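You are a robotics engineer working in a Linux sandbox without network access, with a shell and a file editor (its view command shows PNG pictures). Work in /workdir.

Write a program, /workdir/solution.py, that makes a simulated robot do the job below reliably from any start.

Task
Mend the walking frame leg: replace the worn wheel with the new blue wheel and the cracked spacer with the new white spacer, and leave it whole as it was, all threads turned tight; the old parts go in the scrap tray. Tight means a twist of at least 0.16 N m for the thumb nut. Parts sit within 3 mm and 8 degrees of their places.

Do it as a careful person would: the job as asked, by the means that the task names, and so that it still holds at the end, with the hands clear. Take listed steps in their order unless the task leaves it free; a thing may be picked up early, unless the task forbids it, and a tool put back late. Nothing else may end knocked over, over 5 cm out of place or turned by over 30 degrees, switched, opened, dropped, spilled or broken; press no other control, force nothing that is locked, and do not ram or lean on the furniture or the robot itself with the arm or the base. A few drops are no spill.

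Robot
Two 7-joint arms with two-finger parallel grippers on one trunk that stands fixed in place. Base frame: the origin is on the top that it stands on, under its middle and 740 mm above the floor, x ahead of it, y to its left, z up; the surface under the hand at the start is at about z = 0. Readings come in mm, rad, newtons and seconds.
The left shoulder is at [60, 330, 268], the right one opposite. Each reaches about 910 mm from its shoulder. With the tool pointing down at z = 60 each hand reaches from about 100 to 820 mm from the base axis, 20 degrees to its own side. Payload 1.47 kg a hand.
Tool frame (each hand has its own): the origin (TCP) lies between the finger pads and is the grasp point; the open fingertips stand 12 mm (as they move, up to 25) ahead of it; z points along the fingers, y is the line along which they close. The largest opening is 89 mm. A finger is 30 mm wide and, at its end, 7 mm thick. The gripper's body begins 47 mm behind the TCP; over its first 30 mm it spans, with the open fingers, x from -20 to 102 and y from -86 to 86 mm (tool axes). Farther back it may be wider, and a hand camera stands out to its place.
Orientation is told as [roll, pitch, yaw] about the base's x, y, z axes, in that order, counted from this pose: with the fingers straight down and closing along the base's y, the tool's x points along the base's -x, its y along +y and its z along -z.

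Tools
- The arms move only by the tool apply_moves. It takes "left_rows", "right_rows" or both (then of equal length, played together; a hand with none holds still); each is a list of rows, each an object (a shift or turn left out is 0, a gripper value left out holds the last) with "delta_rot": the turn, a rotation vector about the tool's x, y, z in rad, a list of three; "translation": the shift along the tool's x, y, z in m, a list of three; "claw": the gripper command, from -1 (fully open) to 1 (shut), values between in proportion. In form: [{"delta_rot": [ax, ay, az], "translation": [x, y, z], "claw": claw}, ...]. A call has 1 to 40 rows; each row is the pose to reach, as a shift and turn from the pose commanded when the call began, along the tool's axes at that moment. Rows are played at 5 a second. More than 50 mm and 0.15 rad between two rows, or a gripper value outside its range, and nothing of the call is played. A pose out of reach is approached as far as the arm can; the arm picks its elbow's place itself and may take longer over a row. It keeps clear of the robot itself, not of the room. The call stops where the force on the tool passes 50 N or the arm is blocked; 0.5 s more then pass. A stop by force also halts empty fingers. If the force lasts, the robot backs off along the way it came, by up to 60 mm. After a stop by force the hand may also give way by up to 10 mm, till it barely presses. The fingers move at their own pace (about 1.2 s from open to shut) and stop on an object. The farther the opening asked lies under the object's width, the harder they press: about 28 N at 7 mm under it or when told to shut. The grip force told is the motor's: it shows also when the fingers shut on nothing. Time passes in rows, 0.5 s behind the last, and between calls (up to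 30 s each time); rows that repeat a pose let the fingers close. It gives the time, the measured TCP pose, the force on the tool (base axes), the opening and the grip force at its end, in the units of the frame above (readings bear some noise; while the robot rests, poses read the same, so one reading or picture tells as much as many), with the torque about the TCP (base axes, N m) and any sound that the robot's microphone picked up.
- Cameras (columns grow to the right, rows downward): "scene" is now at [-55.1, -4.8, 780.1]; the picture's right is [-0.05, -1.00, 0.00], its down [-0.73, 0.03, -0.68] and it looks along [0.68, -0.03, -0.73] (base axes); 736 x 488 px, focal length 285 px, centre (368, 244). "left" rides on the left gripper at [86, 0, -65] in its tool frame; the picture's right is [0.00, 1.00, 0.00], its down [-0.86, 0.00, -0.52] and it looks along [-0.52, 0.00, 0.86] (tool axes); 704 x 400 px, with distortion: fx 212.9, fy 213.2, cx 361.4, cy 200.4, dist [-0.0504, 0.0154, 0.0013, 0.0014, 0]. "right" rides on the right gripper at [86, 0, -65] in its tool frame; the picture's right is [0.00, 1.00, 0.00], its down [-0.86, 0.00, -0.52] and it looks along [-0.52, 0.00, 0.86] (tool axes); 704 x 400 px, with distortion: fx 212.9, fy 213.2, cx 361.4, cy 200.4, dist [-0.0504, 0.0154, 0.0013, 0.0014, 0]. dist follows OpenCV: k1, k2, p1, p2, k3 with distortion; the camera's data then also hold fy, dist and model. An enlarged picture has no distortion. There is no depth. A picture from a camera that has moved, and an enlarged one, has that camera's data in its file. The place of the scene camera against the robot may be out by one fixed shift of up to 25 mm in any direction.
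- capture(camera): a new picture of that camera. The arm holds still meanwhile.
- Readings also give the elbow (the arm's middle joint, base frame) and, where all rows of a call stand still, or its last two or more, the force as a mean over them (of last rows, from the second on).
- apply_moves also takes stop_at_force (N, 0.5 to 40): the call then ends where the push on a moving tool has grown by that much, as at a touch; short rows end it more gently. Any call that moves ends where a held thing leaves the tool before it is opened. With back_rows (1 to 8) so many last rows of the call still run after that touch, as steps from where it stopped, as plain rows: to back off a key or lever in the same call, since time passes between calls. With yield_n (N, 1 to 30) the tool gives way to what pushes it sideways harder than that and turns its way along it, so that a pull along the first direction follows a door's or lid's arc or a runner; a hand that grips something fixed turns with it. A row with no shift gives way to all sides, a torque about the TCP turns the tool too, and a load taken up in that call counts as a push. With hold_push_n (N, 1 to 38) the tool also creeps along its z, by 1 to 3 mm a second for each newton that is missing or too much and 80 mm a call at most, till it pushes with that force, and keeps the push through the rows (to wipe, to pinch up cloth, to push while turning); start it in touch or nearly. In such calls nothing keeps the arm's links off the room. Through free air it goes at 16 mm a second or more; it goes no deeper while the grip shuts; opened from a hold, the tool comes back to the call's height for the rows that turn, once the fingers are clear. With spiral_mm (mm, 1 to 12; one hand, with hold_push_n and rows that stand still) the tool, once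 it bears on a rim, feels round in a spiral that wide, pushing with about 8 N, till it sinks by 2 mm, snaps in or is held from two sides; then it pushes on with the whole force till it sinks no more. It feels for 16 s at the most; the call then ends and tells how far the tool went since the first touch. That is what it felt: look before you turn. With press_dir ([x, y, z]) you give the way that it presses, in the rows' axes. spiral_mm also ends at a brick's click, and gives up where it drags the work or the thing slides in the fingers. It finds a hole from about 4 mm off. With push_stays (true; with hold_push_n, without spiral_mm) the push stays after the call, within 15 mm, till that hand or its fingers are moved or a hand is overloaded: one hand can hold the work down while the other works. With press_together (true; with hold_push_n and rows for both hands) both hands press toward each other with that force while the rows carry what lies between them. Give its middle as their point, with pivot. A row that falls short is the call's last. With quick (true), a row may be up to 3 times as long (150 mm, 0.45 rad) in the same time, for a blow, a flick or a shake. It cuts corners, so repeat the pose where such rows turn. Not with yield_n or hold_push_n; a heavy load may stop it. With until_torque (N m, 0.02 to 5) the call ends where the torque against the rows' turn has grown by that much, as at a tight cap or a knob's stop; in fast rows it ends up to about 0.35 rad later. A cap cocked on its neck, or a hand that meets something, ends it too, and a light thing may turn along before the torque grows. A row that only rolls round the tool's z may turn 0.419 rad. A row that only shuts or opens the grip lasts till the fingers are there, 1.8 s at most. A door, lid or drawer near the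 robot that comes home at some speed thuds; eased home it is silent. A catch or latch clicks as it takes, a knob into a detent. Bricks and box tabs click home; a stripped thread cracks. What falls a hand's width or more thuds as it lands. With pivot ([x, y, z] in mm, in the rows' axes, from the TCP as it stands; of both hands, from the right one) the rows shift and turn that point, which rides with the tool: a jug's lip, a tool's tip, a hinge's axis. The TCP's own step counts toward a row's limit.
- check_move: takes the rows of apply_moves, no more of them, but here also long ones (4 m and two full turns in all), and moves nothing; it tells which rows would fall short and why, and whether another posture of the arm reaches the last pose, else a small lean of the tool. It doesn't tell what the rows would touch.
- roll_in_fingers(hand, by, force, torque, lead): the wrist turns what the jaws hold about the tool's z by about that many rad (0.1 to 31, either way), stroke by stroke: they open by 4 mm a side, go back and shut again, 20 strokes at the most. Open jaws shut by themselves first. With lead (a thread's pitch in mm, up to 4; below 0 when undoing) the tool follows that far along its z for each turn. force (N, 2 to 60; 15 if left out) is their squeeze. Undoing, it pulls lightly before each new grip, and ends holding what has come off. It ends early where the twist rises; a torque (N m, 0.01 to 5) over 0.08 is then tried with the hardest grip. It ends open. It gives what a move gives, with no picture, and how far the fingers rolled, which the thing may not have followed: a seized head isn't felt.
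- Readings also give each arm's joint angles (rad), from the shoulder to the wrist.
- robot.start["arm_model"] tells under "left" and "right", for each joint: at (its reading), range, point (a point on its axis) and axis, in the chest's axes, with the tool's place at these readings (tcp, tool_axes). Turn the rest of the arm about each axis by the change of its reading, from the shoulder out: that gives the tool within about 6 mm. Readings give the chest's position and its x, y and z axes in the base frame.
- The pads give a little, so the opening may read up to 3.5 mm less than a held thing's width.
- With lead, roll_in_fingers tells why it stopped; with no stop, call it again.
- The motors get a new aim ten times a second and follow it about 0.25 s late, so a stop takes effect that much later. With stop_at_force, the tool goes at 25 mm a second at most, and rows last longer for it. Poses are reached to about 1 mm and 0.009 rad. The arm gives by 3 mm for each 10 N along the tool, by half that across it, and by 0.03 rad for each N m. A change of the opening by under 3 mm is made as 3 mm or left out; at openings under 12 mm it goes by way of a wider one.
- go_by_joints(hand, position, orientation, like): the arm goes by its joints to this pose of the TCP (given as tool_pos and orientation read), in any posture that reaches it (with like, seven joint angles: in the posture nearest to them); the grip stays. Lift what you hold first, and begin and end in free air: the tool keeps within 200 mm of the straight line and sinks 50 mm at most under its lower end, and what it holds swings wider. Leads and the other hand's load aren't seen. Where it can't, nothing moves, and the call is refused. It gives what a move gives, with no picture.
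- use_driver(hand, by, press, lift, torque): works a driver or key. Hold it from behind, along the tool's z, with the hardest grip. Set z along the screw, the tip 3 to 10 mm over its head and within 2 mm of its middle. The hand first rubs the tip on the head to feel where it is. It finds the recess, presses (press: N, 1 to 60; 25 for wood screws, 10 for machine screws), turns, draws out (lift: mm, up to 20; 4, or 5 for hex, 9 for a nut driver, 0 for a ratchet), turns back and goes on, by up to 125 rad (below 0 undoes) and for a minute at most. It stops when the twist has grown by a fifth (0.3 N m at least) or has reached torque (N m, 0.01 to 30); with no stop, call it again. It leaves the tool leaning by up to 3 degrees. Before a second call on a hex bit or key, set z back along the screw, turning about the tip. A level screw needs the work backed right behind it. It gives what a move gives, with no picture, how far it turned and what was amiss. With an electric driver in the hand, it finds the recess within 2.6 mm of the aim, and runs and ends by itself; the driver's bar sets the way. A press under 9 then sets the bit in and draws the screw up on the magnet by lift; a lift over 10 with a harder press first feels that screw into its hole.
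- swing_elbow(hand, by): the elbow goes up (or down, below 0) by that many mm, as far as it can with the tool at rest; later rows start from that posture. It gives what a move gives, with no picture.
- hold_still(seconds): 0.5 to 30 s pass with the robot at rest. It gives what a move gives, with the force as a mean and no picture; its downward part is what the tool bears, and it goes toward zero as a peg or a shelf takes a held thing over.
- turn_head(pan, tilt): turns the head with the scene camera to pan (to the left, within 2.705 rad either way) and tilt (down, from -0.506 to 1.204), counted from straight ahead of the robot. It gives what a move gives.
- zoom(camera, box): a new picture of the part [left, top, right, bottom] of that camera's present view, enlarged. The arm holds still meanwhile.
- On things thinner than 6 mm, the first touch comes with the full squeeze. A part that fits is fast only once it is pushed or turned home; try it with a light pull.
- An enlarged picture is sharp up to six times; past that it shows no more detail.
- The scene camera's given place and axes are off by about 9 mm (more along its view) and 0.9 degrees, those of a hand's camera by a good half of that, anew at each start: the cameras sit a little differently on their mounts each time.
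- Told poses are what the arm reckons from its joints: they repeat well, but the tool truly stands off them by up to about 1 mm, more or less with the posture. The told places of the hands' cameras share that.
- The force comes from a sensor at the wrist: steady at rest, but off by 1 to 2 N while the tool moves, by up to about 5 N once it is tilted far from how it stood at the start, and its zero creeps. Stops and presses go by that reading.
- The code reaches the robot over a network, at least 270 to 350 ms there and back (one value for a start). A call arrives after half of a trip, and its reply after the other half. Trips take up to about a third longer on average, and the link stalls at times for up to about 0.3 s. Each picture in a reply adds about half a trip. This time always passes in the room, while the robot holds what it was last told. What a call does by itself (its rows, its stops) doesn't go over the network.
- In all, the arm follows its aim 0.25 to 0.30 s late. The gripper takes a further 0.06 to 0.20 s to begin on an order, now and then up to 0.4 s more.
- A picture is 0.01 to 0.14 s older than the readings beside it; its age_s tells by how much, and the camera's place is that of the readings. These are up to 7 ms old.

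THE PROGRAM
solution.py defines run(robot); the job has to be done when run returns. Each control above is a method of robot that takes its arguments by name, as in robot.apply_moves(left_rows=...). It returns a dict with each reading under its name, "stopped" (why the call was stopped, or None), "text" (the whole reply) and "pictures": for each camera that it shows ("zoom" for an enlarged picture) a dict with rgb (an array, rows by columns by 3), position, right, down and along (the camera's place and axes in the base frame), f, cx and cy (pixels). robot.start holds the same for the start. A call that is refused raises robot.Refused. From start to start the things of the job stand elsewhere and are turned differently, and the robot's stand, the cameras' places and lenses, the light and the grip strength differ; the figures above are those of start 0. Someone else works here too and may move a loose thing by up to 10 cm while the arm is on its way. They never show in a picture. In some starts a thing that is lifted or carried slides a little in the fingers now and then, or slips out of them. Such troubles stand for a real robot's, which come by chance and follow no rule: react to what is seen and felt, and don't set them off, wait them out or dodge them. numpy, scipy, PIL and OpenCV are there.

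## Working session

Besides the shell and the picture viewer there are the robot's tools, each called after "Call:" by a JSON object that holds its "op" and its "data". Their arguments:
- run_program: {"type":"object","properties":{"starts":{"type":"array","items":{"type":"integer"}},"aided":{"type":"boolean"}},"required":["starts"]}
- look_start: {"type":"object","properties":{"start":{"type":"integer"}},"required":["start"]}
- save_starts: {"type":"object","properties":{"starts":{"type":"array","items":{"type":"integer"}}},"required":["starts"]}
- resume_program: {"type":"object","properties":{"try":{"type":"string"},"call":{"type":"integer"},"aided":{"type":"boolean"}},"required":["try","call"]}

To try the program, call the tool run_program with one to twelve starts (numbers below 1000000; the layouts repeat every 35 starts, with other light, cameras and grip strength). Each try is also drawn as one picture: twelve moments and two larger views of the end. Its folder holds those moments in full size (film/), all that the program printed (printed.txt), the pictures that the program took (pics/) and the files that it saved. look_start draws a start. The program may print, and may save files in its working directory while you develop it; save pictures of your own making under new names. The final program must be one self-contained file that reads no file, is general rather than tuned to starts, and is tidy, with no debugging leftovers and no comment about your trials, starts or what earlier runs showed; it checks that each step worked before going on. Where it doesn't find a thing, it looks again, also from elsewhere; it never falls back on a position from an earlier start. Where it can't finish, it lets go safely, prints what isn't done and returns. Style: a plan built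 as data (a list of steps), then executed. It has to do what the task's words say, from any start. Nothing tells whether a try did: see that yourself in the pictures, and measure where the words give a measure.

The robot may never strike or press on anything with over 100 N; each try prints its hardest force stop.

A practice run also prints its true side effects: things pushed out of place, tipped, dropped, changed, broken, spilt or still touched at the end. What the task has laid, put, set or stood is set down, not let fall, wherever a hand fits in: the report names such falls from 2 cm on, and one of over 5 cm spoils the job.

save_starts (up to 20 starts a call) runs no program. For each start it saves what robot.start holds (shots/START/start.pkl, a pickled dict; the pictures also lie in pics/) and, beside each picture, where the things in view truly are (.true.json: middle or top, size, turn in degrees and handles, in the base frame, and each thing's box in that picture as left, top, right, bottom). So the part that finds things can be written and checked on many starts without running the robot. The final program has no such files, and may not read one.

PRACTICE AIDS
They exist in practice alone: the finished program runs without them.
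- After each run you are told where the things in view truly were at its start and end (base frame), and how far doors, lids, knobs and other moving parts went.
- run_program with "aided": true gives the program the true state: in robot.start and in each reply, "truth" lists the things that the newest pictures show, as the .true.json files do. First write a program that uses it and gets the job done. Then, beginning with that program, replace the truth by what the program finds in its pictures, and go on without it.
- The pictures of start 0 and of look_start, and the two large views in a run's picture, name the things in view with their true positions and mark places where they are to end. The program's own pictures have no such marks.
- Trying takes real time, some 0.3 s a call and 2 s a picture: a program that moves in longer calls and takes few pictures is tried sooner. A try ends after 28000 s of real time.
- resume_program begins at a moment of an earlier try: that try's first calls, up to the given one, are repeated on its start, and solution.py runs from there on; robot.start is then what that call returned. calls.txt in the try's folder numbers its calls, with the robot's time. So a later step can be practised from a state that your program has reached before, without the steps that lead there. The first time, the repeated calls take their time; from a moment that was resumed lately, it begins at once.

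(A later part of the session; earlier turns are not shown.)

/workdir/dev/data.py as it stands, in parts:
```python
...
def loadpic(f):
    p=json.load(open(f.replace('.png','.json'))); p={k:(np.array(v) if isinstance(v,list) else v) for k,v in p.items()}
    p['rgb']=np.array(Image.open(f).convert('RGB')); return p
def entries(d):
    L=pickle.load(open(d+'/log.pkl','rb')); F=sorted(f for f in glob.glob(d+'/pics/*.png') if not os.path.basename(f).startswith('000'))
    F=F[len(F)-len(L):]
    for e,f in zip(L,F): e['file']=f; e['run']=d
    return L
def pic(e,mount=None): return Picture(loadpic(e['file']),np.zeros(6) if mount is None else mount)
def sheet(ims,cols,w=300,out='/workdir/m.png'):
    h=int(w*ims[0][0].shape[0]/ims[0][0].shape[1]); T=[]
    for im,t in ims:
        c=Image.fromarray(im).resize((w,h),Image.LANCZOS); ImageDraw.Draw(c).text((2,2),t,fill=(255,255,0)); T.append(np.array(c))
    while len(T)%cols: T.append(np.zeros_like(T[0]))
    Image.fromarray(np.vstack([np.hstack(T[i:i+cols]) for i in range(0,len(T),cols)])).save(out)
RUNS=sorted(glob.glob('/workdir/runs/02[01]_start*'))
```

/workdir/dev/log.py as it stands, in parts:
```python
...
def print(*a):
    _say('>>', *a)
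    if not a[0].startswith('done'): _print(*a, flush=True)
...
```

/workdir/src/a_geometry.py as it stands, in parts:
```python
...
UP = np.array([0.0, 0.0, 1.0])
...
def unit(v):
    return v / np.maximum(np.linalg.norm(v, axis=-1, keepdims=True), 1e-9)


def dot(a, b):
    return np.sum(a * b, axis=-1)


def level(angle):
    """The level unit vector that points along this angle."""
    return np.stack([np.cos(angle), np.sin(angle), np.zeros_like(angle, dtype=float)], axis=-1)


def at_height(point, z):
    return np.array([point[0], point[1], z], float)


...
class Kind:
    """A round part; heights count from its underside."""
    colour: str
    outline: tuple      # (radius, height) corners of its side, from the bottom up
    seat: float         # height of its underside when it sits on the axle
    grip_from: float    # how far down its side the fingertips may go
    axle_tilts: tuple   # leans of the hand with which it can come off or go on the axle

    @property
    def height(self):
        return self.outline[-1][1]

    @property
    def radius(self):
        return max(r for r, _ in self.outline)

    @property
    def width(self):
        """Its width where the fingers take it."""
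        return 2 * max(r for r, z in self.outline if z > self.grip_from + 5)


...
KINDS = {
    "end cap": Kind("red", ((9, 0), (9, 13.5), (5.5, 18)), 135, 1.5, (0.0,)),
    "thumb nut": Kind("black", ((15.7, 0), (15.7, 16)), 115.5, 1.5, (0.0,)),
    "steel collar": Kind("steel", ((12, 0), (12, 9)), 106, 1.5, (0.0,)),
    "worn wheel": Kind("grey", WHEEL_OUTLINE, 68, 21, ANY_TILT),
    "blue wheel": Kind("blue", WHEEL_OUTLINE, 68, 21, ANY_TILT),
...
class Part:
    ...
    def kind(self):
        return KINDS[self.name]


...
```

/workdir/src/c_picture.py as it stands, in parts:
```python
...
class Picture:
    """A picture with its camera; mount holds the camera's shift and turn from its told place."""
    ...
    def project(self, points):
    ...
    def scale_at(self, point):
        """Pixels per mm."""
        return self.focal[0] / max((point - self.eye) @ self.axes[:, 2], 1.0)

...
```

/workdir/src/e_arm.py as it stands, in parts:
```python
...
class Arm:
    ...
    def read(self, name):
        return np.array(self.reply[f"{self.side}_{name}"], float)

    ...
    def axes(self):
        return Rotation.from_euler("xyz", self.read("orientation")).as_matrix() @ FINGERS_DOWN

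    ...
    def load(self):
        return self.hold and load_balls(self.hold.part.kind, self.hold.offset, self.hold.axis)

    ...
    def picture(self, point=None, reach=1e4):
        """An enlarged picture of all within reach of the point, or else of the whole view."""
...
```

```bash
cd /workdir && nproc && free -g | head -2 && cat > t.py <<'E'
exec(open('dev/data.py').read())
import collections
print(RUNS)
for d in RUNS:
    L=entries(d); print(d[-16:],len(L),collections.Counter('<'.join(e['why'][1:3]) for e in L).most_common(12))
L=entries(RUNS[0])
for e in L[:14]: print(e['n'],e['cam'],e['why'],e.get('part'),os.path.basename(e['file']),list(e['truth']))
print(L[5]['truth'])
print({k:v for k,v in loadpic(L[5]['file']).items() if k!='rgb'})
E
python3 t.py; ls shots | tr '\n' ' '
```

```text
2
               total        used        free      shared  buff/cache   available
Mem:               3           0           3           0           0           3
['/workdir/runs/020_start0', '/workdir/runs/020_start13', '/workdir/runs/020_start3', '/workdir/runs/021_start1', '/workdir/runs/021_start10', '/workdir/runs/021_start11', '/workdir/runs/021_start12', '/workdir/runs/021_start14', '/workdir/runs/021_start16', '/workdir/runs/021_start2', '/workdir/runs/021_start3', '/workdir/runs/021_start4', '/workdir/runs/021_start5', '/workdir/runs/021_start7', '/workdir/runs/021_start8']
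/runs/020_start0 37 [('calibrate<look_round', 6), ('calibrate<take', 6), ('look_at<set_down', 5), ('look_at<take', 5), ('look_in_hand<thread_on', 5), ('thread_on<bring', 5), ('look_round<run', 3), ('run<run', 2)]
runs/020_start13 37 [('calibrate<look_round', 6), ('calibrate<take', 6), ('look_at<take', 6), ('look_in_hand<thread_on', 5), ('thread_on<bring', 5), ('look_at<set_down', 4), ('look_round<run', 3), ('run<run', 2)]
/runs/020_start3 22 [('calibrate<look_round', 6), ('_recover<run', 5), ('look_at<set_down', 4), ('look_round<run', 3), ('run<run', 2), ('calibrate<take', 2)]
/runs/021_start1 45 [('calibrate<look_round', 6), ('look_in_hand<_take2', 6), ('_recover<run', 6), ('calibrate<take', 5), ('look_in_hand<_feel2', 4), ('look_at<set_down', 4), ('look_round<run', 3), ('run<run', 2), ('_feel2<set_down', 2), ('look_at<take', 2), ('look_in_hand<thread_on', 2), ('thread_on<bring', 2)]
runs/021_start10 52 [('look_in_hand<_take2', 10), ('look_at<take', 7), ('calibrate<look_round', 6), ('look_in_hand<_feel2', 5), ('look_at<set_down', 5), ('look_in_hand<thread_on', 5), ('thread_on<bring', 5), ('look_round<run', 3), ('run<run', 2), ('_feel2<set_down', 2), ('_recover<run', 2)]
runs/021_start11 16 [('calibrate<look_round', 6), ('look_round<run', 3), ('run<run', 2), ('look_in_hand<_take2', 2), ('look_in_hand<_feel2', 1), ('look_at<set_down', 1), ('_recover<run', 1)]
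runs/021_start12 48 [('look_in_hand<_take2', 10), ('calibrate<look_round', 6), ('look_in_hand<_feel2', 5), ('look_at<take', 5), ('look_in_hand<thread_on', 5), ('thread_on<bring', 5), ('look_round<run', 3), ('look_at<set_down', 3), ('run<run', 2), ('_feel2<set_down', 2), ('calibrate<take', 2)]
runs/021_start14 16 [('calibrate<look_round', 6), ('look_round<run', 3), ('run<run', 2), ('look_in_hand<_take2', 2), ('look_in_hand<_feel2', 1), ('look_at<set_down', 1), ('_recover<run', 1)]
runs/021_start16 48 [('look_in_hand<_take2', 8), ('look_at<take', 7), ('calibrate<look_round', 6), ('look_in_hand<_feel2', 5), ('look_at<set_down', 5), ('_recover<run', 5), ('look_round<run', 3), ('run<run', 2), ('_feel2<set_down', 2), ('look_in_hand<thread_on', 2), ('thread_on<bring', 2), ('bring<run', 1)]
/runs/021_start2 16 [('calibrate<look_round', 6), ('look_round<run', 3), ('run<run', 2), ('look_in_hand<_take2', 2), ('look_in_hand<_feel2', 1), ('look_at<set_down', 1), ('_recover<run', 1)]
/runs/021_start3 51 [('look_in_hand<_take2', 10), ('calibrate<look_round', 6), ('look_in_hand<_feel2', 5), ('look_at<take', 5), ('look_in_hand<thread_on', 5), ('thread_on<bring', 5), ('look_at<set_down', 4), ('calibrate<take', 4), ('look_round<run', 3), ('run<run', 2), ('_feel2<set_down', 2)]
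/runs/021_start4 16 [('calibrate<look_round', 6), ('look_round<run', 3), ('run<run', 2), ('look_in_hand<_take2', 2), ('look_in_hand<_feel2', 1), ('look_at<set_down', 1), ('_recover<run', 1)]
/runs/021_start5 48 [('look_in_hand<_take2', 10), ('calibrate<look_round', 6), ('look_in_hand<_feel2', 5), ('look_at<set_down', 5), ('look_at<take', 5), ('look_in_hand<thread_on', 5), ('thread_on<bring', 5), ('look_round<run', 3), ('run<run', 2), ('_feel2<set_down', 2)]
/runs/021_start7 50 [('look_in_hand<_take2', 10), ('calibrate<look_round', 6), ('look_in_hand<_feel2', 5), ('look_at<set_down', 5), ('look_at<take', 5), ('look_in_hand<thread_on', 5), ('thread_on<bring', 5), ('look_round<run', 3), ('run<run', 2), ('_feel2<set_down', 2), ('calibrate<take', 2)]
/runs/021_start8 54 [('look_in_hand<_take2', 10), ('calibrate<look_round', 6), ('calibrate<take', 6), ('look_in_hand<_feel2', 5), ('look_at<set_down', 5), ('look_at<take', 5), ('look_in_hand<thread_on', 4), ('thread_on<bring', 4), ('look_round<run', 3), ('run<run', 2), ('_feel2<set_down', 2), ('_recover<run', 1)]
5 scene ['look_round', 'run', 'run', '<module>'] None 007_scene.png ['white spacer', 'blue wheel', 'steel collar', 'thumb nut', 'end cap', 'worn wheel', 'scrap tray']
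6 scene ['look_round', 'run', 'run', '<module>'] None 008_zoom.png ['white spacer', 'blue wheel', 'steel collar', 'thumb nut', 'end cap', 'worn wheel', 'cracked spacer', 'scrap tray']
9 right ['picture', 'look_round', 'run', 'run'] None 011_zoom.png ['white spacer', 'blue wheel', 'steel collar', 'thumb nut', 'end cap', 'worn wheel', 'scrap tray', 'leaflet']
11 right ['picture', 'look_round', 'run', 'run'] None 014_zoom.png ['white spacer', 'blue wheel', 'steel collar', 'thumb nut', 'end cap', 'worn wheel', 'scrap tray', 'leaflet']
14 right ['picture', 'look_round', 'run', 'run'] None 018_zoom.png ['white spacer', 'blue wheel', 'steel collar', 'thumb nut', 'end cap', 'worn wheel', 'scrap tray', 'leaflet']
16 right ['picture', 'calibrate', 'look_round', 'run'] end cap 021_zoom.png ['white spacer', 'blue wheel', 'steel collar', 'thumb nut', 'end cap', 'worn wheel', 'cracked spacer', 'scrap tray', 'leaflet']
18 right ['picture', 'calibrate', 'look_round', 'run'] end cap 023_zoom.png ['white spacer', 'blue wheel', 'steel collar', 'thumb nut', 'end cap', 'worn wheel', 'cracked spacer', 'scrap tray', 'leaflet']
21 right ['picture', 'calibrate', 'look_round', 'run'] end cap 027_zoom.png ['white spacer', 'blue wheel', 'steel collar', 'thumb nut', 'end cap', 'worn wheel', 'cracked spacer', 'scrap tray', 'leaflet']
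23 right ['picture', 'calibrate', 'look_round', 'run'] end cap 030_zoom.png ['white spacer', 'blue wheel', 'steel collar', 'thumb nut', 'end cap', 'worn wheel', 'cracked spacer', 'scrap tray', 'leaflet']
25 right ['picture', 'calibrate', 'look_round', 'run'] end cap 032_zoom.png ['white spacer', 'blue wheel', 'steel collar', 'thumb nut', 'end cap', 'worn wheel', 'cracked spacer', 'scrap tray', 'leaflet']
27 right ['picture', 'calibrate', 'look_round', 'run'] end cap 035_zoom.png ['white spacer', 'blue wheel', 'steel collar', 'thumb nut', 'end cap', 'worn wheel', 'cracked spacer', 'scrap tray', 'leaflet']
43 right ['picture', 'look_at', 'set_down', 'bring'] end cap 056_zoom.png ['white spacer', 'blue wheel', 'steel collar', 'thumb nut', 'end cap', 'worn wheel', 'scrap tray', 'leaflet']
60 right ['picture', 'look_at', 'set_down', 'bring'] thumb nut 080_zoom.png ['white spacer', 'blue wheel', 'steel collar', 'thumb nut', 'end cap', 'worn wheel', 'scrap tray', 'leaflet']
71 right ['picture', 'look_at', 'set_down', 'bring'] steel collar 092_zoom.png ['white spacer', 'blue wheel', 'steel collar', 'thumb nut', 'end cap', 'worn wheel', 'scrap tray', 'leaflet']
{'white spacer': {'name': 'white spacer', 'centre': [622.0, 163.0, 8.0], 'size': [24.0, 24.0, 16.0], 'yaw': -119.0, 'tilt': 0, 'foot_top_z': [0.0, 16.0]}, 'blue wheel': {'name': 'blue wheel', 'centre': [636.0, 41.0, 19.0], 'size': [125.0, 125.0, 38.0], 'yaw': 41.0, 'tilt': 0, 'foot_top_z': [0.0, 38.0]}, 'steel collar': {'name': 'steel collar', 'centre': [640.0, -110.0, 111.0], 'size': [24.0, 24.0, 9.0], 'yaw': 90.0, 'tilt': 0, 'foot_top_z': [106.0, 115.0]}, 'thumb nut': {'name': 'thumb nut', 'centre': [640.0, -110.0, 124.0], 'size': [32.0, 32.0, 16.0], 'yaw': 90.0, 'tilt': 0, 'foot_top_z': [116.0, 132.0]}, 'end cap': {'name':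 'end cap', 'centre': [640.0, -110.0, 144.0], 'size': [18.0, 18.0, 18.0], 'yaw': 90.0, 'tilt': 0, 'foot_top_z': [135.0, 153.0]}, 'worn wheel': {'name': 'worn wheel', 'centre': [640.0, -110.0, 87.0], 'size': [125.0, 125.0, 38.0], 'yaw': 90.0, 'tilt': 0, 'foot_top_z': [68.0, 106.0]}, 'cracked spacer': {'name': 'cracked spacer', 'centre': [640.0, -110.0, 60.0], 'size': [24.0, 24.0, 16.0], 'yaw': 90.0, 'tilt': 0, 'foot_top_z': [52.0, 68.0]}, 'scrap tray': {'name': 'scrap tray', 'top': [746.0, -452.0, 4.0], 'size': [224.0, 154.0], 'yaw': 73.0}, 'leaflet': {'name': 'leaflet', 'centre': [403.0, -186.0, 133.0], 'size': [420.0, 193.0, 265.0], 'yaw': 86.0, 'tilt': 0, 'foot_top_z': [0.0, 265.0]}}
{'position': array([720.8, -78.8, 357.6]), 'right': array([ 0.36, -0.93, -0.  ]), 'down': array([-0.8 , -0.31,  0.52]), 'along': array([-0.48, -0.18, -0.86]), 'f': 1005.1, 'cx': 352.1, 'cy': 365.3, 'age_s': 0.094}
0 1 10 11 12 13 14 15 16 17 18 19 2 20 21 22 23 24 25 26 27 29 3 30 31 32 33 34 35 36 37 38 39 4 40 41 42 43 44 45 5 50 6 63 7 76 79 8 85 9 
```

```bash
cd /workdir && cat > t.py <<'E'
exec(open('dev/data.py').read())
ims=[]
for d in [RUNS[0],RUNS[4],RUNS[8]]:
    L=entries(d)
    for e in L[1:5]: ims.append((loadpic(e['file'])['rgb'],d[-8:]+' '+str(e['n'])))
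sheet(ims,4,480)
E
python3 t.py
```

```text
(no output)
```

View /workdir/m.png

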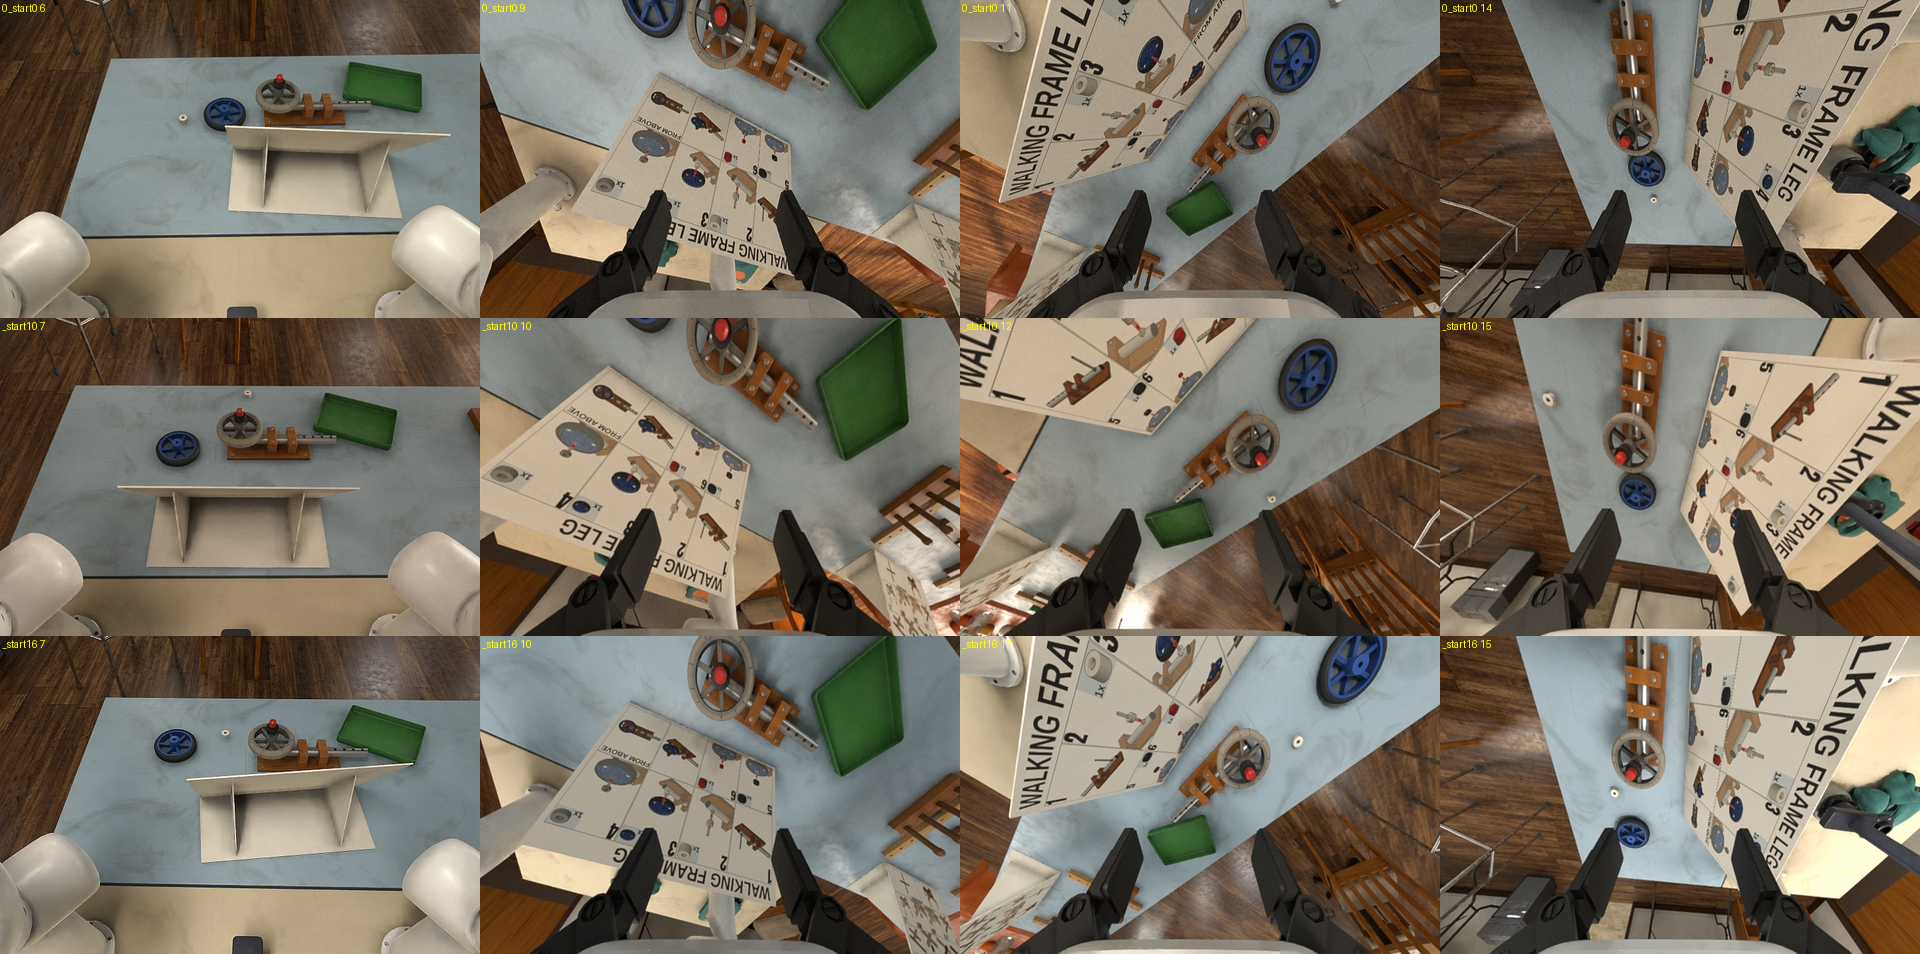

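```bash
cd /workdir && cat > t.py <<'E'
exec(open('dev/data.py').read())
ims=[]
L=entries(RUNS[4])
for e in L:
    if e['why'][1] in('look_at',) and e['why'][2]=='take' or (e['why'][2]=='thread_on'):
        ims.append((loadpic(e['file'])['rgb'],str(e['n'])+e['part']))
sheet(ims,3,640)
E
python3 t.py
```

```text
(no output)
```

View /workdir/m.png

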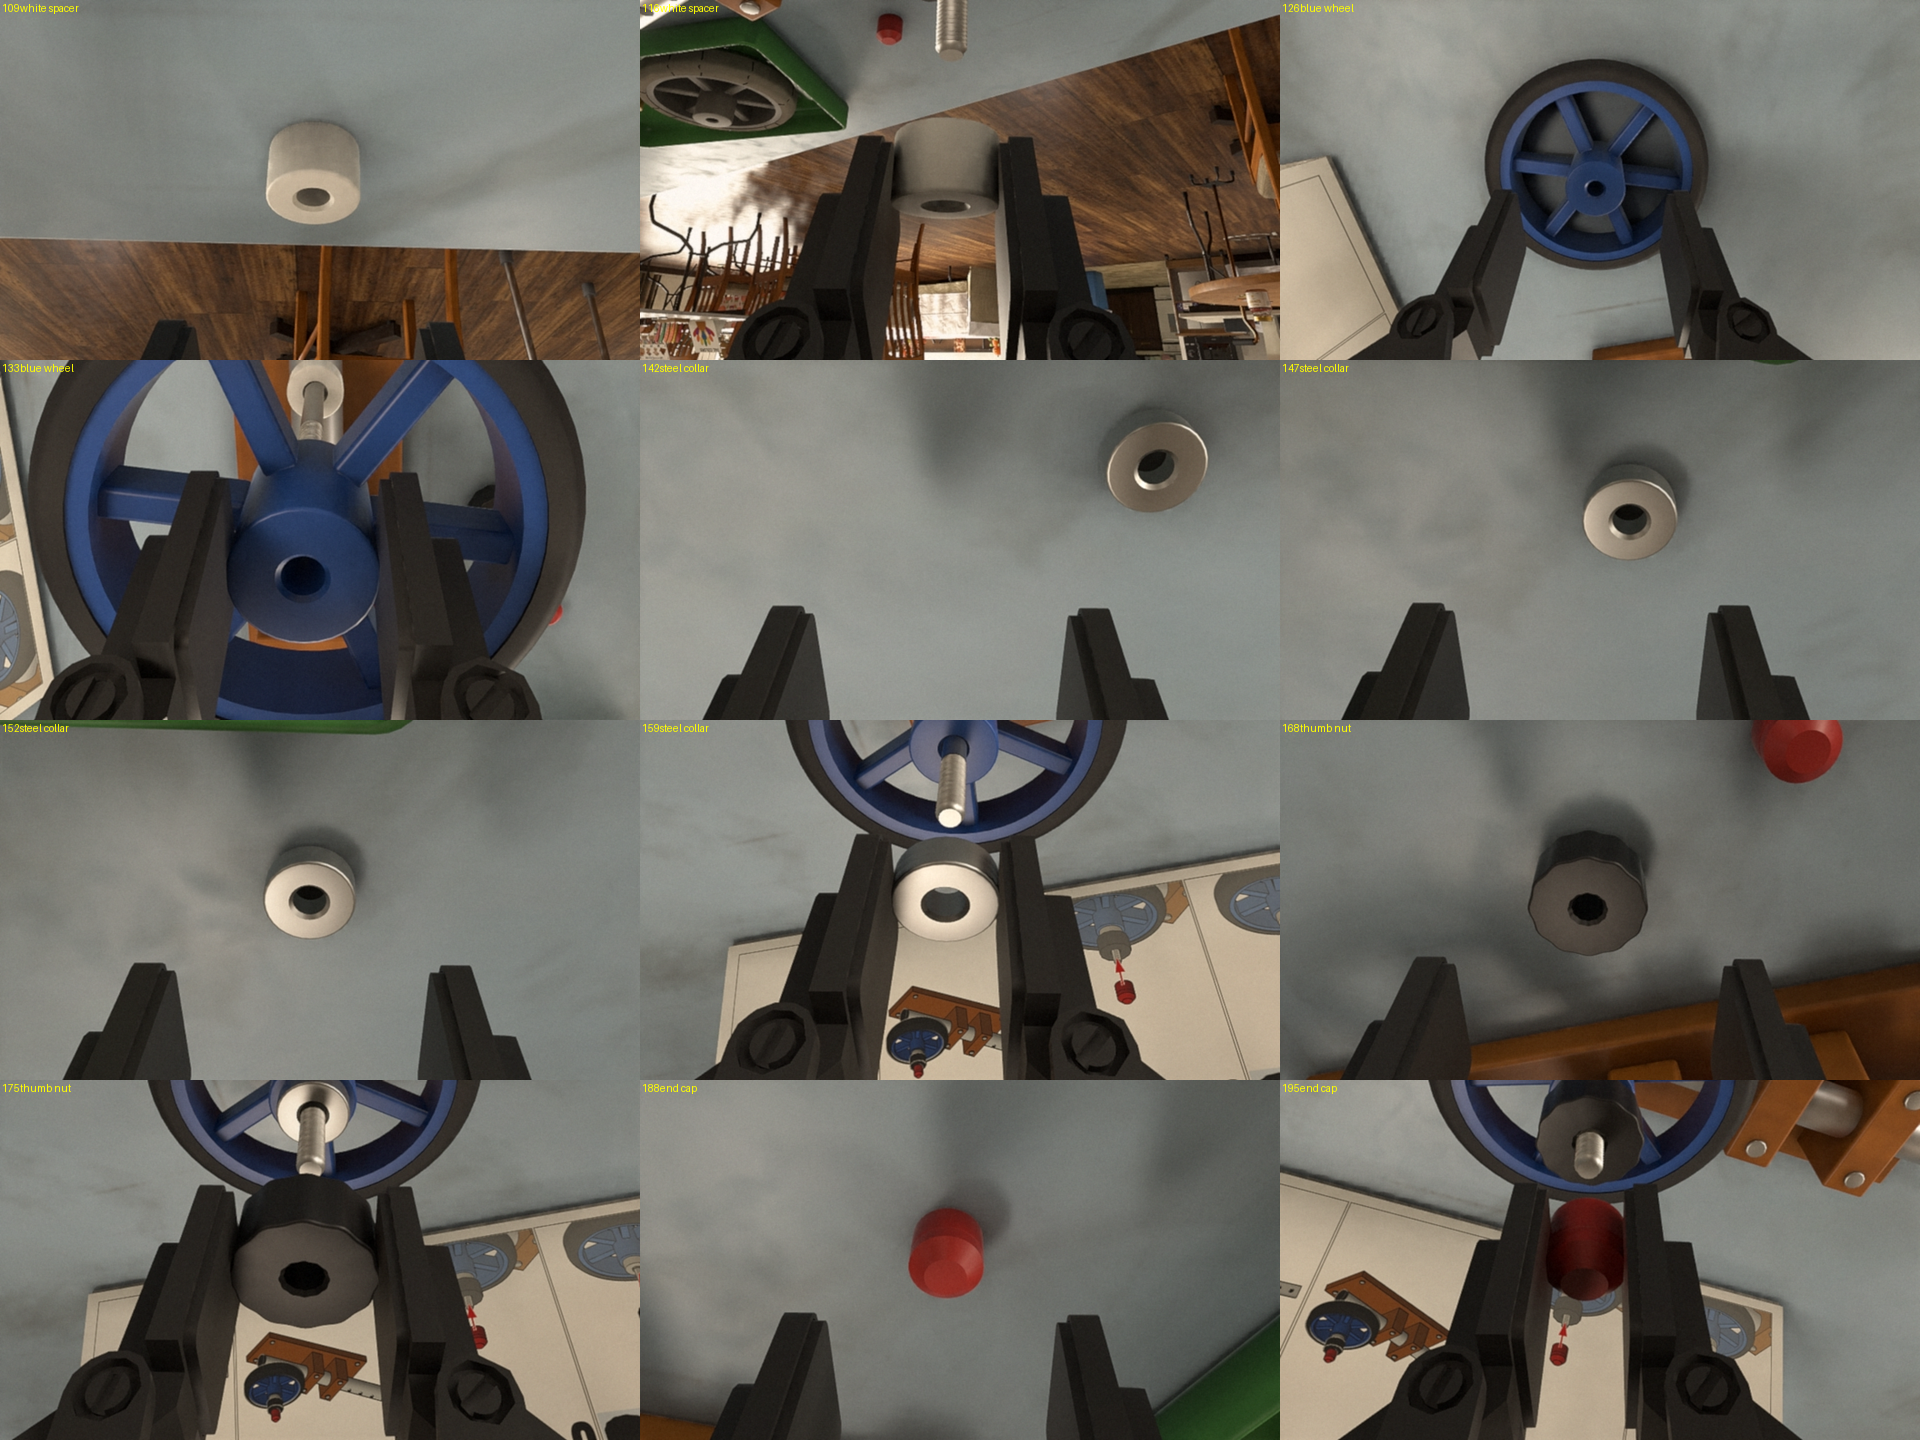

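```bash
cd /workdir && cat > src/d_vision.py <<'E'


# ---------------------------------------------------------------- finding round parts by their edges

def sample(image, pixels):
    return cv2.remap(image, pixels.astype(np.float32), None, cv2.INTER_LINEAR)


def edge_image(picture, blur):
    """The structure tensor of the log colours: how much they step, and which way."""
    shade = cv2.GaussianBlur(np.log(picture.rgb.astype(np.float32) + 20), (0, 0), blur)
    down, across = np.gradient(shade * 2.5 * blur, axis=(0, 1))
    return np.stack([dot(across, across), dot(across, down), dot(down, down)], axis=-1).astype(np.float32)


def frames_toward(eye, bases, axes):
    """For each pose of a part: its frame with x toward the eye, and the eye's distance and height in it."""
    height = dot(eye - bases, axes)[:, None]
    aside = eye - bases - height * axes
    toward = unit(aside + 1e-6)
    return np.stack([toward, np.cross(axes, toward), axes], axis=1), dot(aside, toward)[:, None], height


def edges_of(kind, out, height):
    """Points on the part's edges, their directions and whether the eye sees them, in the frame above."""
    corners = np.array([(kind.bore[0], 0), *kind.outline, (kind.bore[1], kind.height)], float)
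    faces = unit(np.diff(corners, axis=0))
    points, ways, seen = [], [], []

    def add(r, z, angle, way, visible):
        angle = np.broadcast_to(angle, visible.shape)
        points.append(level(angle) * r + UP * z)
        ways.append(level(angle + np.pi / 2) if way is None else level(angle) * way[0] + UP * way[1])
        seen.append(visible)

    def facing(face, r, z, angle):
        return face[1] * (out * np.cos(angle) - r) - face[0] * (height - z) > 0

    for i, (r, z) in enumerate(corners):
        angle = np.linspace(0, 2 * np.pi, 16 if r > 7 else 8, endpoint=False) + 0.2
        if r > 0:
            add(r, z, angle, None, np.any([facing(face, r, z, angle) for face in faces[max(i - 1, 0):i + 1]], axis=0))
    for corner, step, face in zip(corners, np.diff(corners, axis=0), faces):
        count = int(round(step[1] / 5))
        for r, z in (corner + step * (i + 0.5) / count for i in range(count)):
            cosine = (r + face[0] / face[1] * (height - z)) / np.maximum(out, 1e-6)
            add(r, z, np.arccos(np.clip(cosine, -1, 1)) * [-1, 1], face, np.tile(abs(cosine) < 1, 2))
    return [np.concatenate(rows, axis=1) for rows in (points, ways, seen)]


def edge_scores(picture, edges, kind, bases, axes, unhidden=None):
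    """From 0 to 1 for each pose: how well the picture's edges run along the part's."""
    frames, out, height = frames_toward(picture.eye, bases, axes)
    points, ways, seen = edges_of(kind, out, height)
    points, ways = bases[:, None] + points @ frames, ways @ frames
    pixels = picture.project(points)
    u, v = np.moveaxis(unit(picture.project(points + 0.2 * ways) - pixels), -1, 0)
    uu, uv, vv = np.moveaxis(sample(edges, pixels), -1, 0)
    along = np.maximum(uu * u * u + 2 * uv * u * v + vv * v * v, 0)
    across, along = np.sqrt(np.maximum(uu + vv - along, 0)), np.sqrt(along)
    if unhidden:
        seen = seen & unhidden(points)
    return np.sum(seen * (across - along) / (across + along + 0.08), axis=1) / (seen.sum(axis=1) + 1)


def climb(picture, kind, pose_of, starts, steps, unhidden=None):
    """(score, values) of the best fit near the starts; pose_of turns rows of values into bases and axes."""
    values, steps = np.array(starts, float), np.array(steps, float)
    around = np.array(list(itertools.product((0, -1, 1), repeat=len(steps))))
    scale = picture.scale_at(pose_of(values)[0][0])
    while True:
        edges = edge_image(picture, max(0.45 * steps[0] * scale, 0.3 * scale, 0.8))
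        for _ in range(3):
            tried = values[:, None] + around * steps
            scores = edge_scores(picture, edges, kind, *pose_of(tried.reshape(-1, len(steps))), unhidden)
            scores = scores.reshape(len(values), -1)
            values = tried[np.arange(len(values)), scores.argmax(axis=1)]
        if steps[0] < 0.12:
            return scores.max(axis=1), values
        steps /= 2
E
python3 - <<'E'
import re
s=open('/workdir/src/a_geometry.py').read()
s=s.replace('''    axle_tilts: tuple   # leans of the hand with which it can come off or go on the axle
''','''    axle_tilts: tuple   # leans of the hand with which it can come off or go on the axle
    bore: tuple = (4.6, 4.6)    # radius of the hole's mouth below and on top
''')
s=s.replace('''135, 1.5, (0.0,)),''','''135, 1.5, (0.0,), (4.6, 0)),''')
open('/workdir/src/a_geometry.py','w').write(s)
E
cat > t.py <<'E'
exec(open('dev/data.py').read())
import time
def upright(z): return lambda v:(np.c_[v,np.full(len(v),z)],np.tile(UP,(len(v),1)))
def search(p,kind,base,reach=25,step=1.5):
    g=np.arange(-reach,reach+.1,step); v=np.stack(np.meshgrid(g,g),-1).reshape(-1,2)+base[:2]
    f=upright(base[2]); E=edge_image(p,max(.8,.5*step*p.scale_at(base)))
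    s=edge_scores(p,E,kind,*f(v)); top=v[np.argsort(-s)[:3]]
    sc,vals=climb(p,kind,f,top,[step/2]*2); i=sc.argmax()
    far=np.linalg.norm(v-vals[i],axis=1)>6
    return sc[i],vals[i],s.max(),s[far].max()
R={}
for d in RUNS:
    for e in entries(d):
        if e['why'][1] in('look_at','calibrate') and e['part'] in e['truth'] and 'wheel' not in e['part']:
            n=e['part']; k=KINDS[n]; t=e['truth'][n]; z=t['foot_top_z'][0]
            t0=time.time(); sc,v,s1,s2=search(pic(e),k,at_height(t['centre'],z))
            R.setdefault((n,e['why'][1]),[]).append((sc,s1,s2,np.linalg.norm(v-t['centre'][:2]),time.time()-t0))
for k,r in R.items():
    r=np.array(r); print(k,len(r),'fine',np.percentile(r[:,0],[0,10,50]),'coarse',np.percentile(r[:,1],[0,50]),'other',np.percentile(r[:,2],[50,100]),'err',np.percentile(r[:,3],[50,100]),r[:,4].mean().round(2))
E
python3 t.py
```

```text
('end cap', 'calibrate') 90 fine [0.45 0.52 0.58] coarse [0.42 0.54] other [0.29 0.39] err [4.19 8.38] 0.15
('end cap', 'look_at') 23 fine [0.47 0.53 0.58] coarse [0.48 0.55] other [0.27 0.45] err [4.16 7.42] 0.15
('thumb nut', 'look_at') 19 fine [0.39 0.41 0.57] coarse [0.52 0.63] other [0.3  0.37] err [5.58 7.01] 0.14
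('steel collar', 'look_at') 25 fine [0.43 0.45 0.59] coarse [0.47 0.54] other [0.29 0.39] err [4.98 7.41] 0.14
('cracked spacer', 'look_at') 9 fine [0.42 0.51 0.59] coarse [0.54 0.63] other [0.22 0.29] err [ 3.2  10.41] 0.14
('white spacer', 'calibrate') 21 fine [0.42 0.44 0.62] coarse [0.44 0.59] other [0.23 0.27] err [2.41 5.76] 0.14
('white spacer', 'look_at') 10 fine [0.44 0.46 0.55] coarse [0.48 0.54] other [0.19 0.23] err [3.91 8.89] 0.15
('cracked spacer', 'calibrate') 6 fine [0.5  0.5  0.55] coarse [0.61 0.65] other [0.29 0.32] err [3.41 3.74] 0.13
```

```bash
cd /workdir && cat > t.py <<'E'
exec(open('dev/data.py').read())
import time, dataclasses
def upright(z): return lambda v:(np.c_[v,np.full(len(v),z)],np.tile(UP,(len(v),1)))
free=lambda v:(v,np.tile(UP,(len(v),1)))
def search(p,kind,base,reach=15,step=1.5):
    g=np.arange(-reach,reach+.1,step); v=np.stack(np.meshgrid(g,g),-1).reshape(-1,2)+base[:2]
    f=upright(base[2]); E=edge_image(p,max(.8,.5*step*p.scale_at(base)))
    s=edge_scores(p,E,kind,*f(v)); top=v[np.argsort(-s)[:1]]
    b=at_height(top[0],base[2]); ray=unit(b+UP*kind.height/2-p.eye); one=unit(np.cross(ray,UP)); B=np.array([one,np.cross(ray,one),ray])
    sc,vals=climb(p,kind,lambda v:free(b+v@B),[[0,0,0]],[step/2,step/2,4])
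    return sc[0],b+vals[0]@B
def calib(pictures,part,w=0.015):
    middle=UP*part.kind.height/2
    seen=[(p,(search(p,part.kind,part.base)[1]+middle-p.eye)@p.axes) for p in pictures]
    def errors(v):
        out=[v[:6]/[4,4,4,.008,.008,.008]]
        for p,told in seen:
            t=Picture(p.data,v[:6]); pred=(at_height(v[6:],part.base[2])+middle-t.eye)@t.axes
            d=np.linalg.norm(told); out+=[(unit(pred)*d-told)/0.3,[(np.linalg.norm(pred)/d-1)/w]]
        return np.concatenate(out)
    r=least_squares(errors,np.r_[np.zeros(6),part.base[:2]],loss='soft_l1',x_scale=[1,1,1,.002,.002,.002,1,1])
    res=r.fun[6:].reshape(-1,4)
    return r.x[:6],r.x[6:],res
M={}
for d in RUNS:
    L=entries(d)
    for cam in('left','right'):
        E=[e for e in L if e['why'][1]=='calibrate' and e['cam']==cam]
        if not E: continue
        n=E[0]['part']; t=E[0]['truth'][n]; part=Part(n,'',at_height(t['centre'],t['foot_top_z'][0]))
        m,xy,res=calib([pic(e) for e in E],part); M[d,cam]=m
        print(d[-8:],cam[0],n[:5],len(E),m[:3],np.degrees(m[3:]),'err',xy-t['centre'][:2],'res',np.abs(res[:,:3]).max().round(1),'range%',res[:,3]*1.5)
pickle.dump(M,open('dev/mounts.pkl','wb'))
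E
python3 t.py
```

```text
0_start0 l white 6 [-0.03 -1.89  5.97] [ 0.1  -0.02 -0.05] err [-0.5   0.18] res 0.7 range% [-1.73 -0.13  0.56  0.79  0.99 -1.5 ]
0_start0 r end c 6 [-0.42  0.14 -9.16] [-0.33  0.03  0.02] err [-0.8   1.51] res 0.6 range% [-1.11 -0.82  0.26  0.83 -1.15 -1.27]
_start13 l end c 6 [-4.22  1.15  2.94] [-0.41 -0.61 -0.17] err [0.74 0.12] res 0.7 range% [ 0.3  -1.03  0.48  0.78 -0.57 -0.72]
_start13 r crack 6 [ 2.86  2.12 -8.53] [ 0.39 -0.03 -0.03] err [ 0.19 -0.61] res 1.4 range% [-1.17  0.38 -0.03  0.32 -0.74  0.52]
0_start3 l end c 6 [-1.64  0.55 -3.9 ] [-0.94 -0.2  -0.08] err [-1.01 -0.7 ] res 1.0 range% [-0.89 -0.58  0.42 -0.61 -0.86  0.23]
0_start3 r white 2 [-0.86  0.5  -1.69] [ 0.01 -0.04 -0.02] err [1.23 0.08] res 0.1 range% [-0.16 -0.31]
1_start1 l white 5 [3.17 2.17 4.86] [-0.13 -0.06 -0.28] err [ 0.11 -0.68] res 0.2 range% [-0.4  -0.11 -0.04 -0.07  0.67]
1_start1 r end c 6 [-1.3   1.69 -0.29] [-0.35  0.13  0.12] err [1.06 1.02] res 0.5 range% [-1.58 -0.94  0.72  0.39  0.09 -1.4 ]
_start10 r end c 6 [4.8 1.3 1.1] [ 0.04 -0.22 -0.21] err [-0.52  1.17] res 1.2 range% [ 1.34 -1.22  0.41 -0.15  1.06 -1.89]
_start11 r end c 6 [ 0.68 -4.15  4.65] [-0.63  0.17  0.07] err [-1.48  0.4 ] res 1.0 range% [ 0.91 -0.53  0.19  0.05 -0.31 -2.56]
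_start12 l end c 6 [-1.28 -1.12  4.76] [-0.33  0.41  0.25] err [-0.38 -0.11] res 0.4 range% [-1.43 -0.59  0.68 -0.84  1.86 -0.61]
_start12 r white 2 [ 0.05 -3.53  1.44] [ 0.   -0.19 -0.42] err [-2.02 -7.67] res 0.4 range% [-0.8  0.4]
_start14 r end c 6 [ 3.52 -4.54 -6.68] [-0.49  0.   -0.08] err [ 0.09 -0.03] res 1.0 range% [-0.55  0.02  1.17 -1.15 -1.54 -2.  ]
_start16 r end c 6 [ 4.6  -0.75 -3.32] [-0.11 -0.08 -0.13] err [ 0.88 -0.54] res 0.4 range% [-0.64 -1.25 -0.15  1.34 -0.16 -1.8 ]
1_start2 r end c 6 [ 2.29  0.77 -0.42] [-0.06  0.17  0.05] err [-1.69 -0.35] res 0.4 range% [-1.58 -0.87  0.68  2.3  -0.3  -1.71]
1_start3 l end c 6 [-1.8   0.26 -4.7 ] [-1.01 -0.19 -0.08] err [-0.93 -0.62] res 1.1 range% [-1.2  -0.29 -0.06 -0.42 -0.3  -0.29]
1_start3 r white 4 [-1.62 -0.2  -2.28] [-0.08 -0.08 -0.07] err [ 0.52 -0.84] res 0.1 range% [ 0.03  0.03 -0.26 -0.58]
1_start4 r end c 6 [-0.54  0.69 -1.9 ] [-0.26  0.03  0.03] err [-0.82  0.59] res 0.5 range% [-0.89 -1.12  1.46  0.14 -0.37 -1.96]
1_start5 r end c 6 [ 3.22 -0.84  8.39] [-0.45  0.24  0.08] err [-0.19 -0.63] res 0.7 range% [-0.32  0.    0.85  0.47 -0.84 -0.93]
1_start7 l white 2 [ 0.    1.39 -0.74] [-0.08  0.12  0.24] err [-0.51  0.79] res 0.2 range% [-0.8  -0.03]
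1_start7 r end c 6 [-2.66 -5.64 -3.02] [-0.08 -0.04  0.02] err [-1.08 -0.28] res 1.0 range% [-1.73 -0.35  0.46 -0.72  0.65 -1.25]
1_start8 l blue  6 [ 3.98 -4.18  2.61] [-0.3  -0.11 -0.15] err [ 1.27 -0.65] res 1.7 range% [-0.19  0.12  0.07 -0.36  0.16 -0.39]
1_start8 r end c 6 [ 1.82 -2.94  0.  ] [-0.85  0.35  0.14] err [0.7  0.29] res 0.8 range% [-0.92  0.13  0.69 -1.62 -0.03 -0.67]
```

```bash
cd /workdir && cat > t.py <<'E'
exec(open('dev/data.py').read())
M=pickle.load(open('dev/mounts.pkl','rb'))
free=lambda v:(v,np.tile(UP,(len(v),1)))
def overlay(p,kind,base,axis=UP,reach=None):
    fr,out,h=frames_toward(p.eye,base[None],axis[None]); pts,ways,seen=edges_of(kind,out,h)
    px=p.project(base+pts[0]@fr[0])[seen[0]]; c=p.project(base+axis*kind.height/2); r=int((reach or kind.radius*1.6)*p.scale_at(base))
    im=Image.fromarray(p.rgb).transform((480,480),Image.EXTENT,(c[0]-r+.5,c[1]-r+.5,c[0]+r+.5,c[1]+r+.5),Image.BICUBIC); D=ImageDraw.Draw(im)
    for q in (px-c+r)*240/r: D.ellipse([q[0]-1.5,q[1]-1.5,q[0]+1.5,q[1]+1.5],fill=(0,255,0))
    return np.array(im)
ims=[];cnt={}
for d in RUNS[4:]:
    for e in entries(d):
        if e['why'][1] in('look_at',) and e['part'] in e['truth'] and (d,e['cam']) in M:
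            n=e['part']; cnt[n]=cnt.get(n,0)+1
            if cnt[n] not in (2,5): continue
            k=KINDS[n]; t=e['truth'][n]; p=pic(e,M[d,e['cam']]); b=at_height(t['centre'],t['foot_top_z'][0])
            sc,v=climb(p,k,lambda v:free(np.c_[v,np.full(len(v),b[2])]),[b[:2]],[1,1])
            ims.append((overlay(p,k,at_height(v[0],b[2]),reach=70 if 'wheel' in n else None),f'{n} {sc[0]:.2f} {v[0]-b[:2]}'))
sheet(sorted(ims,key=lambda x:x[1]),4,480)
E
python3 t.py
```

```text
(no output)
```

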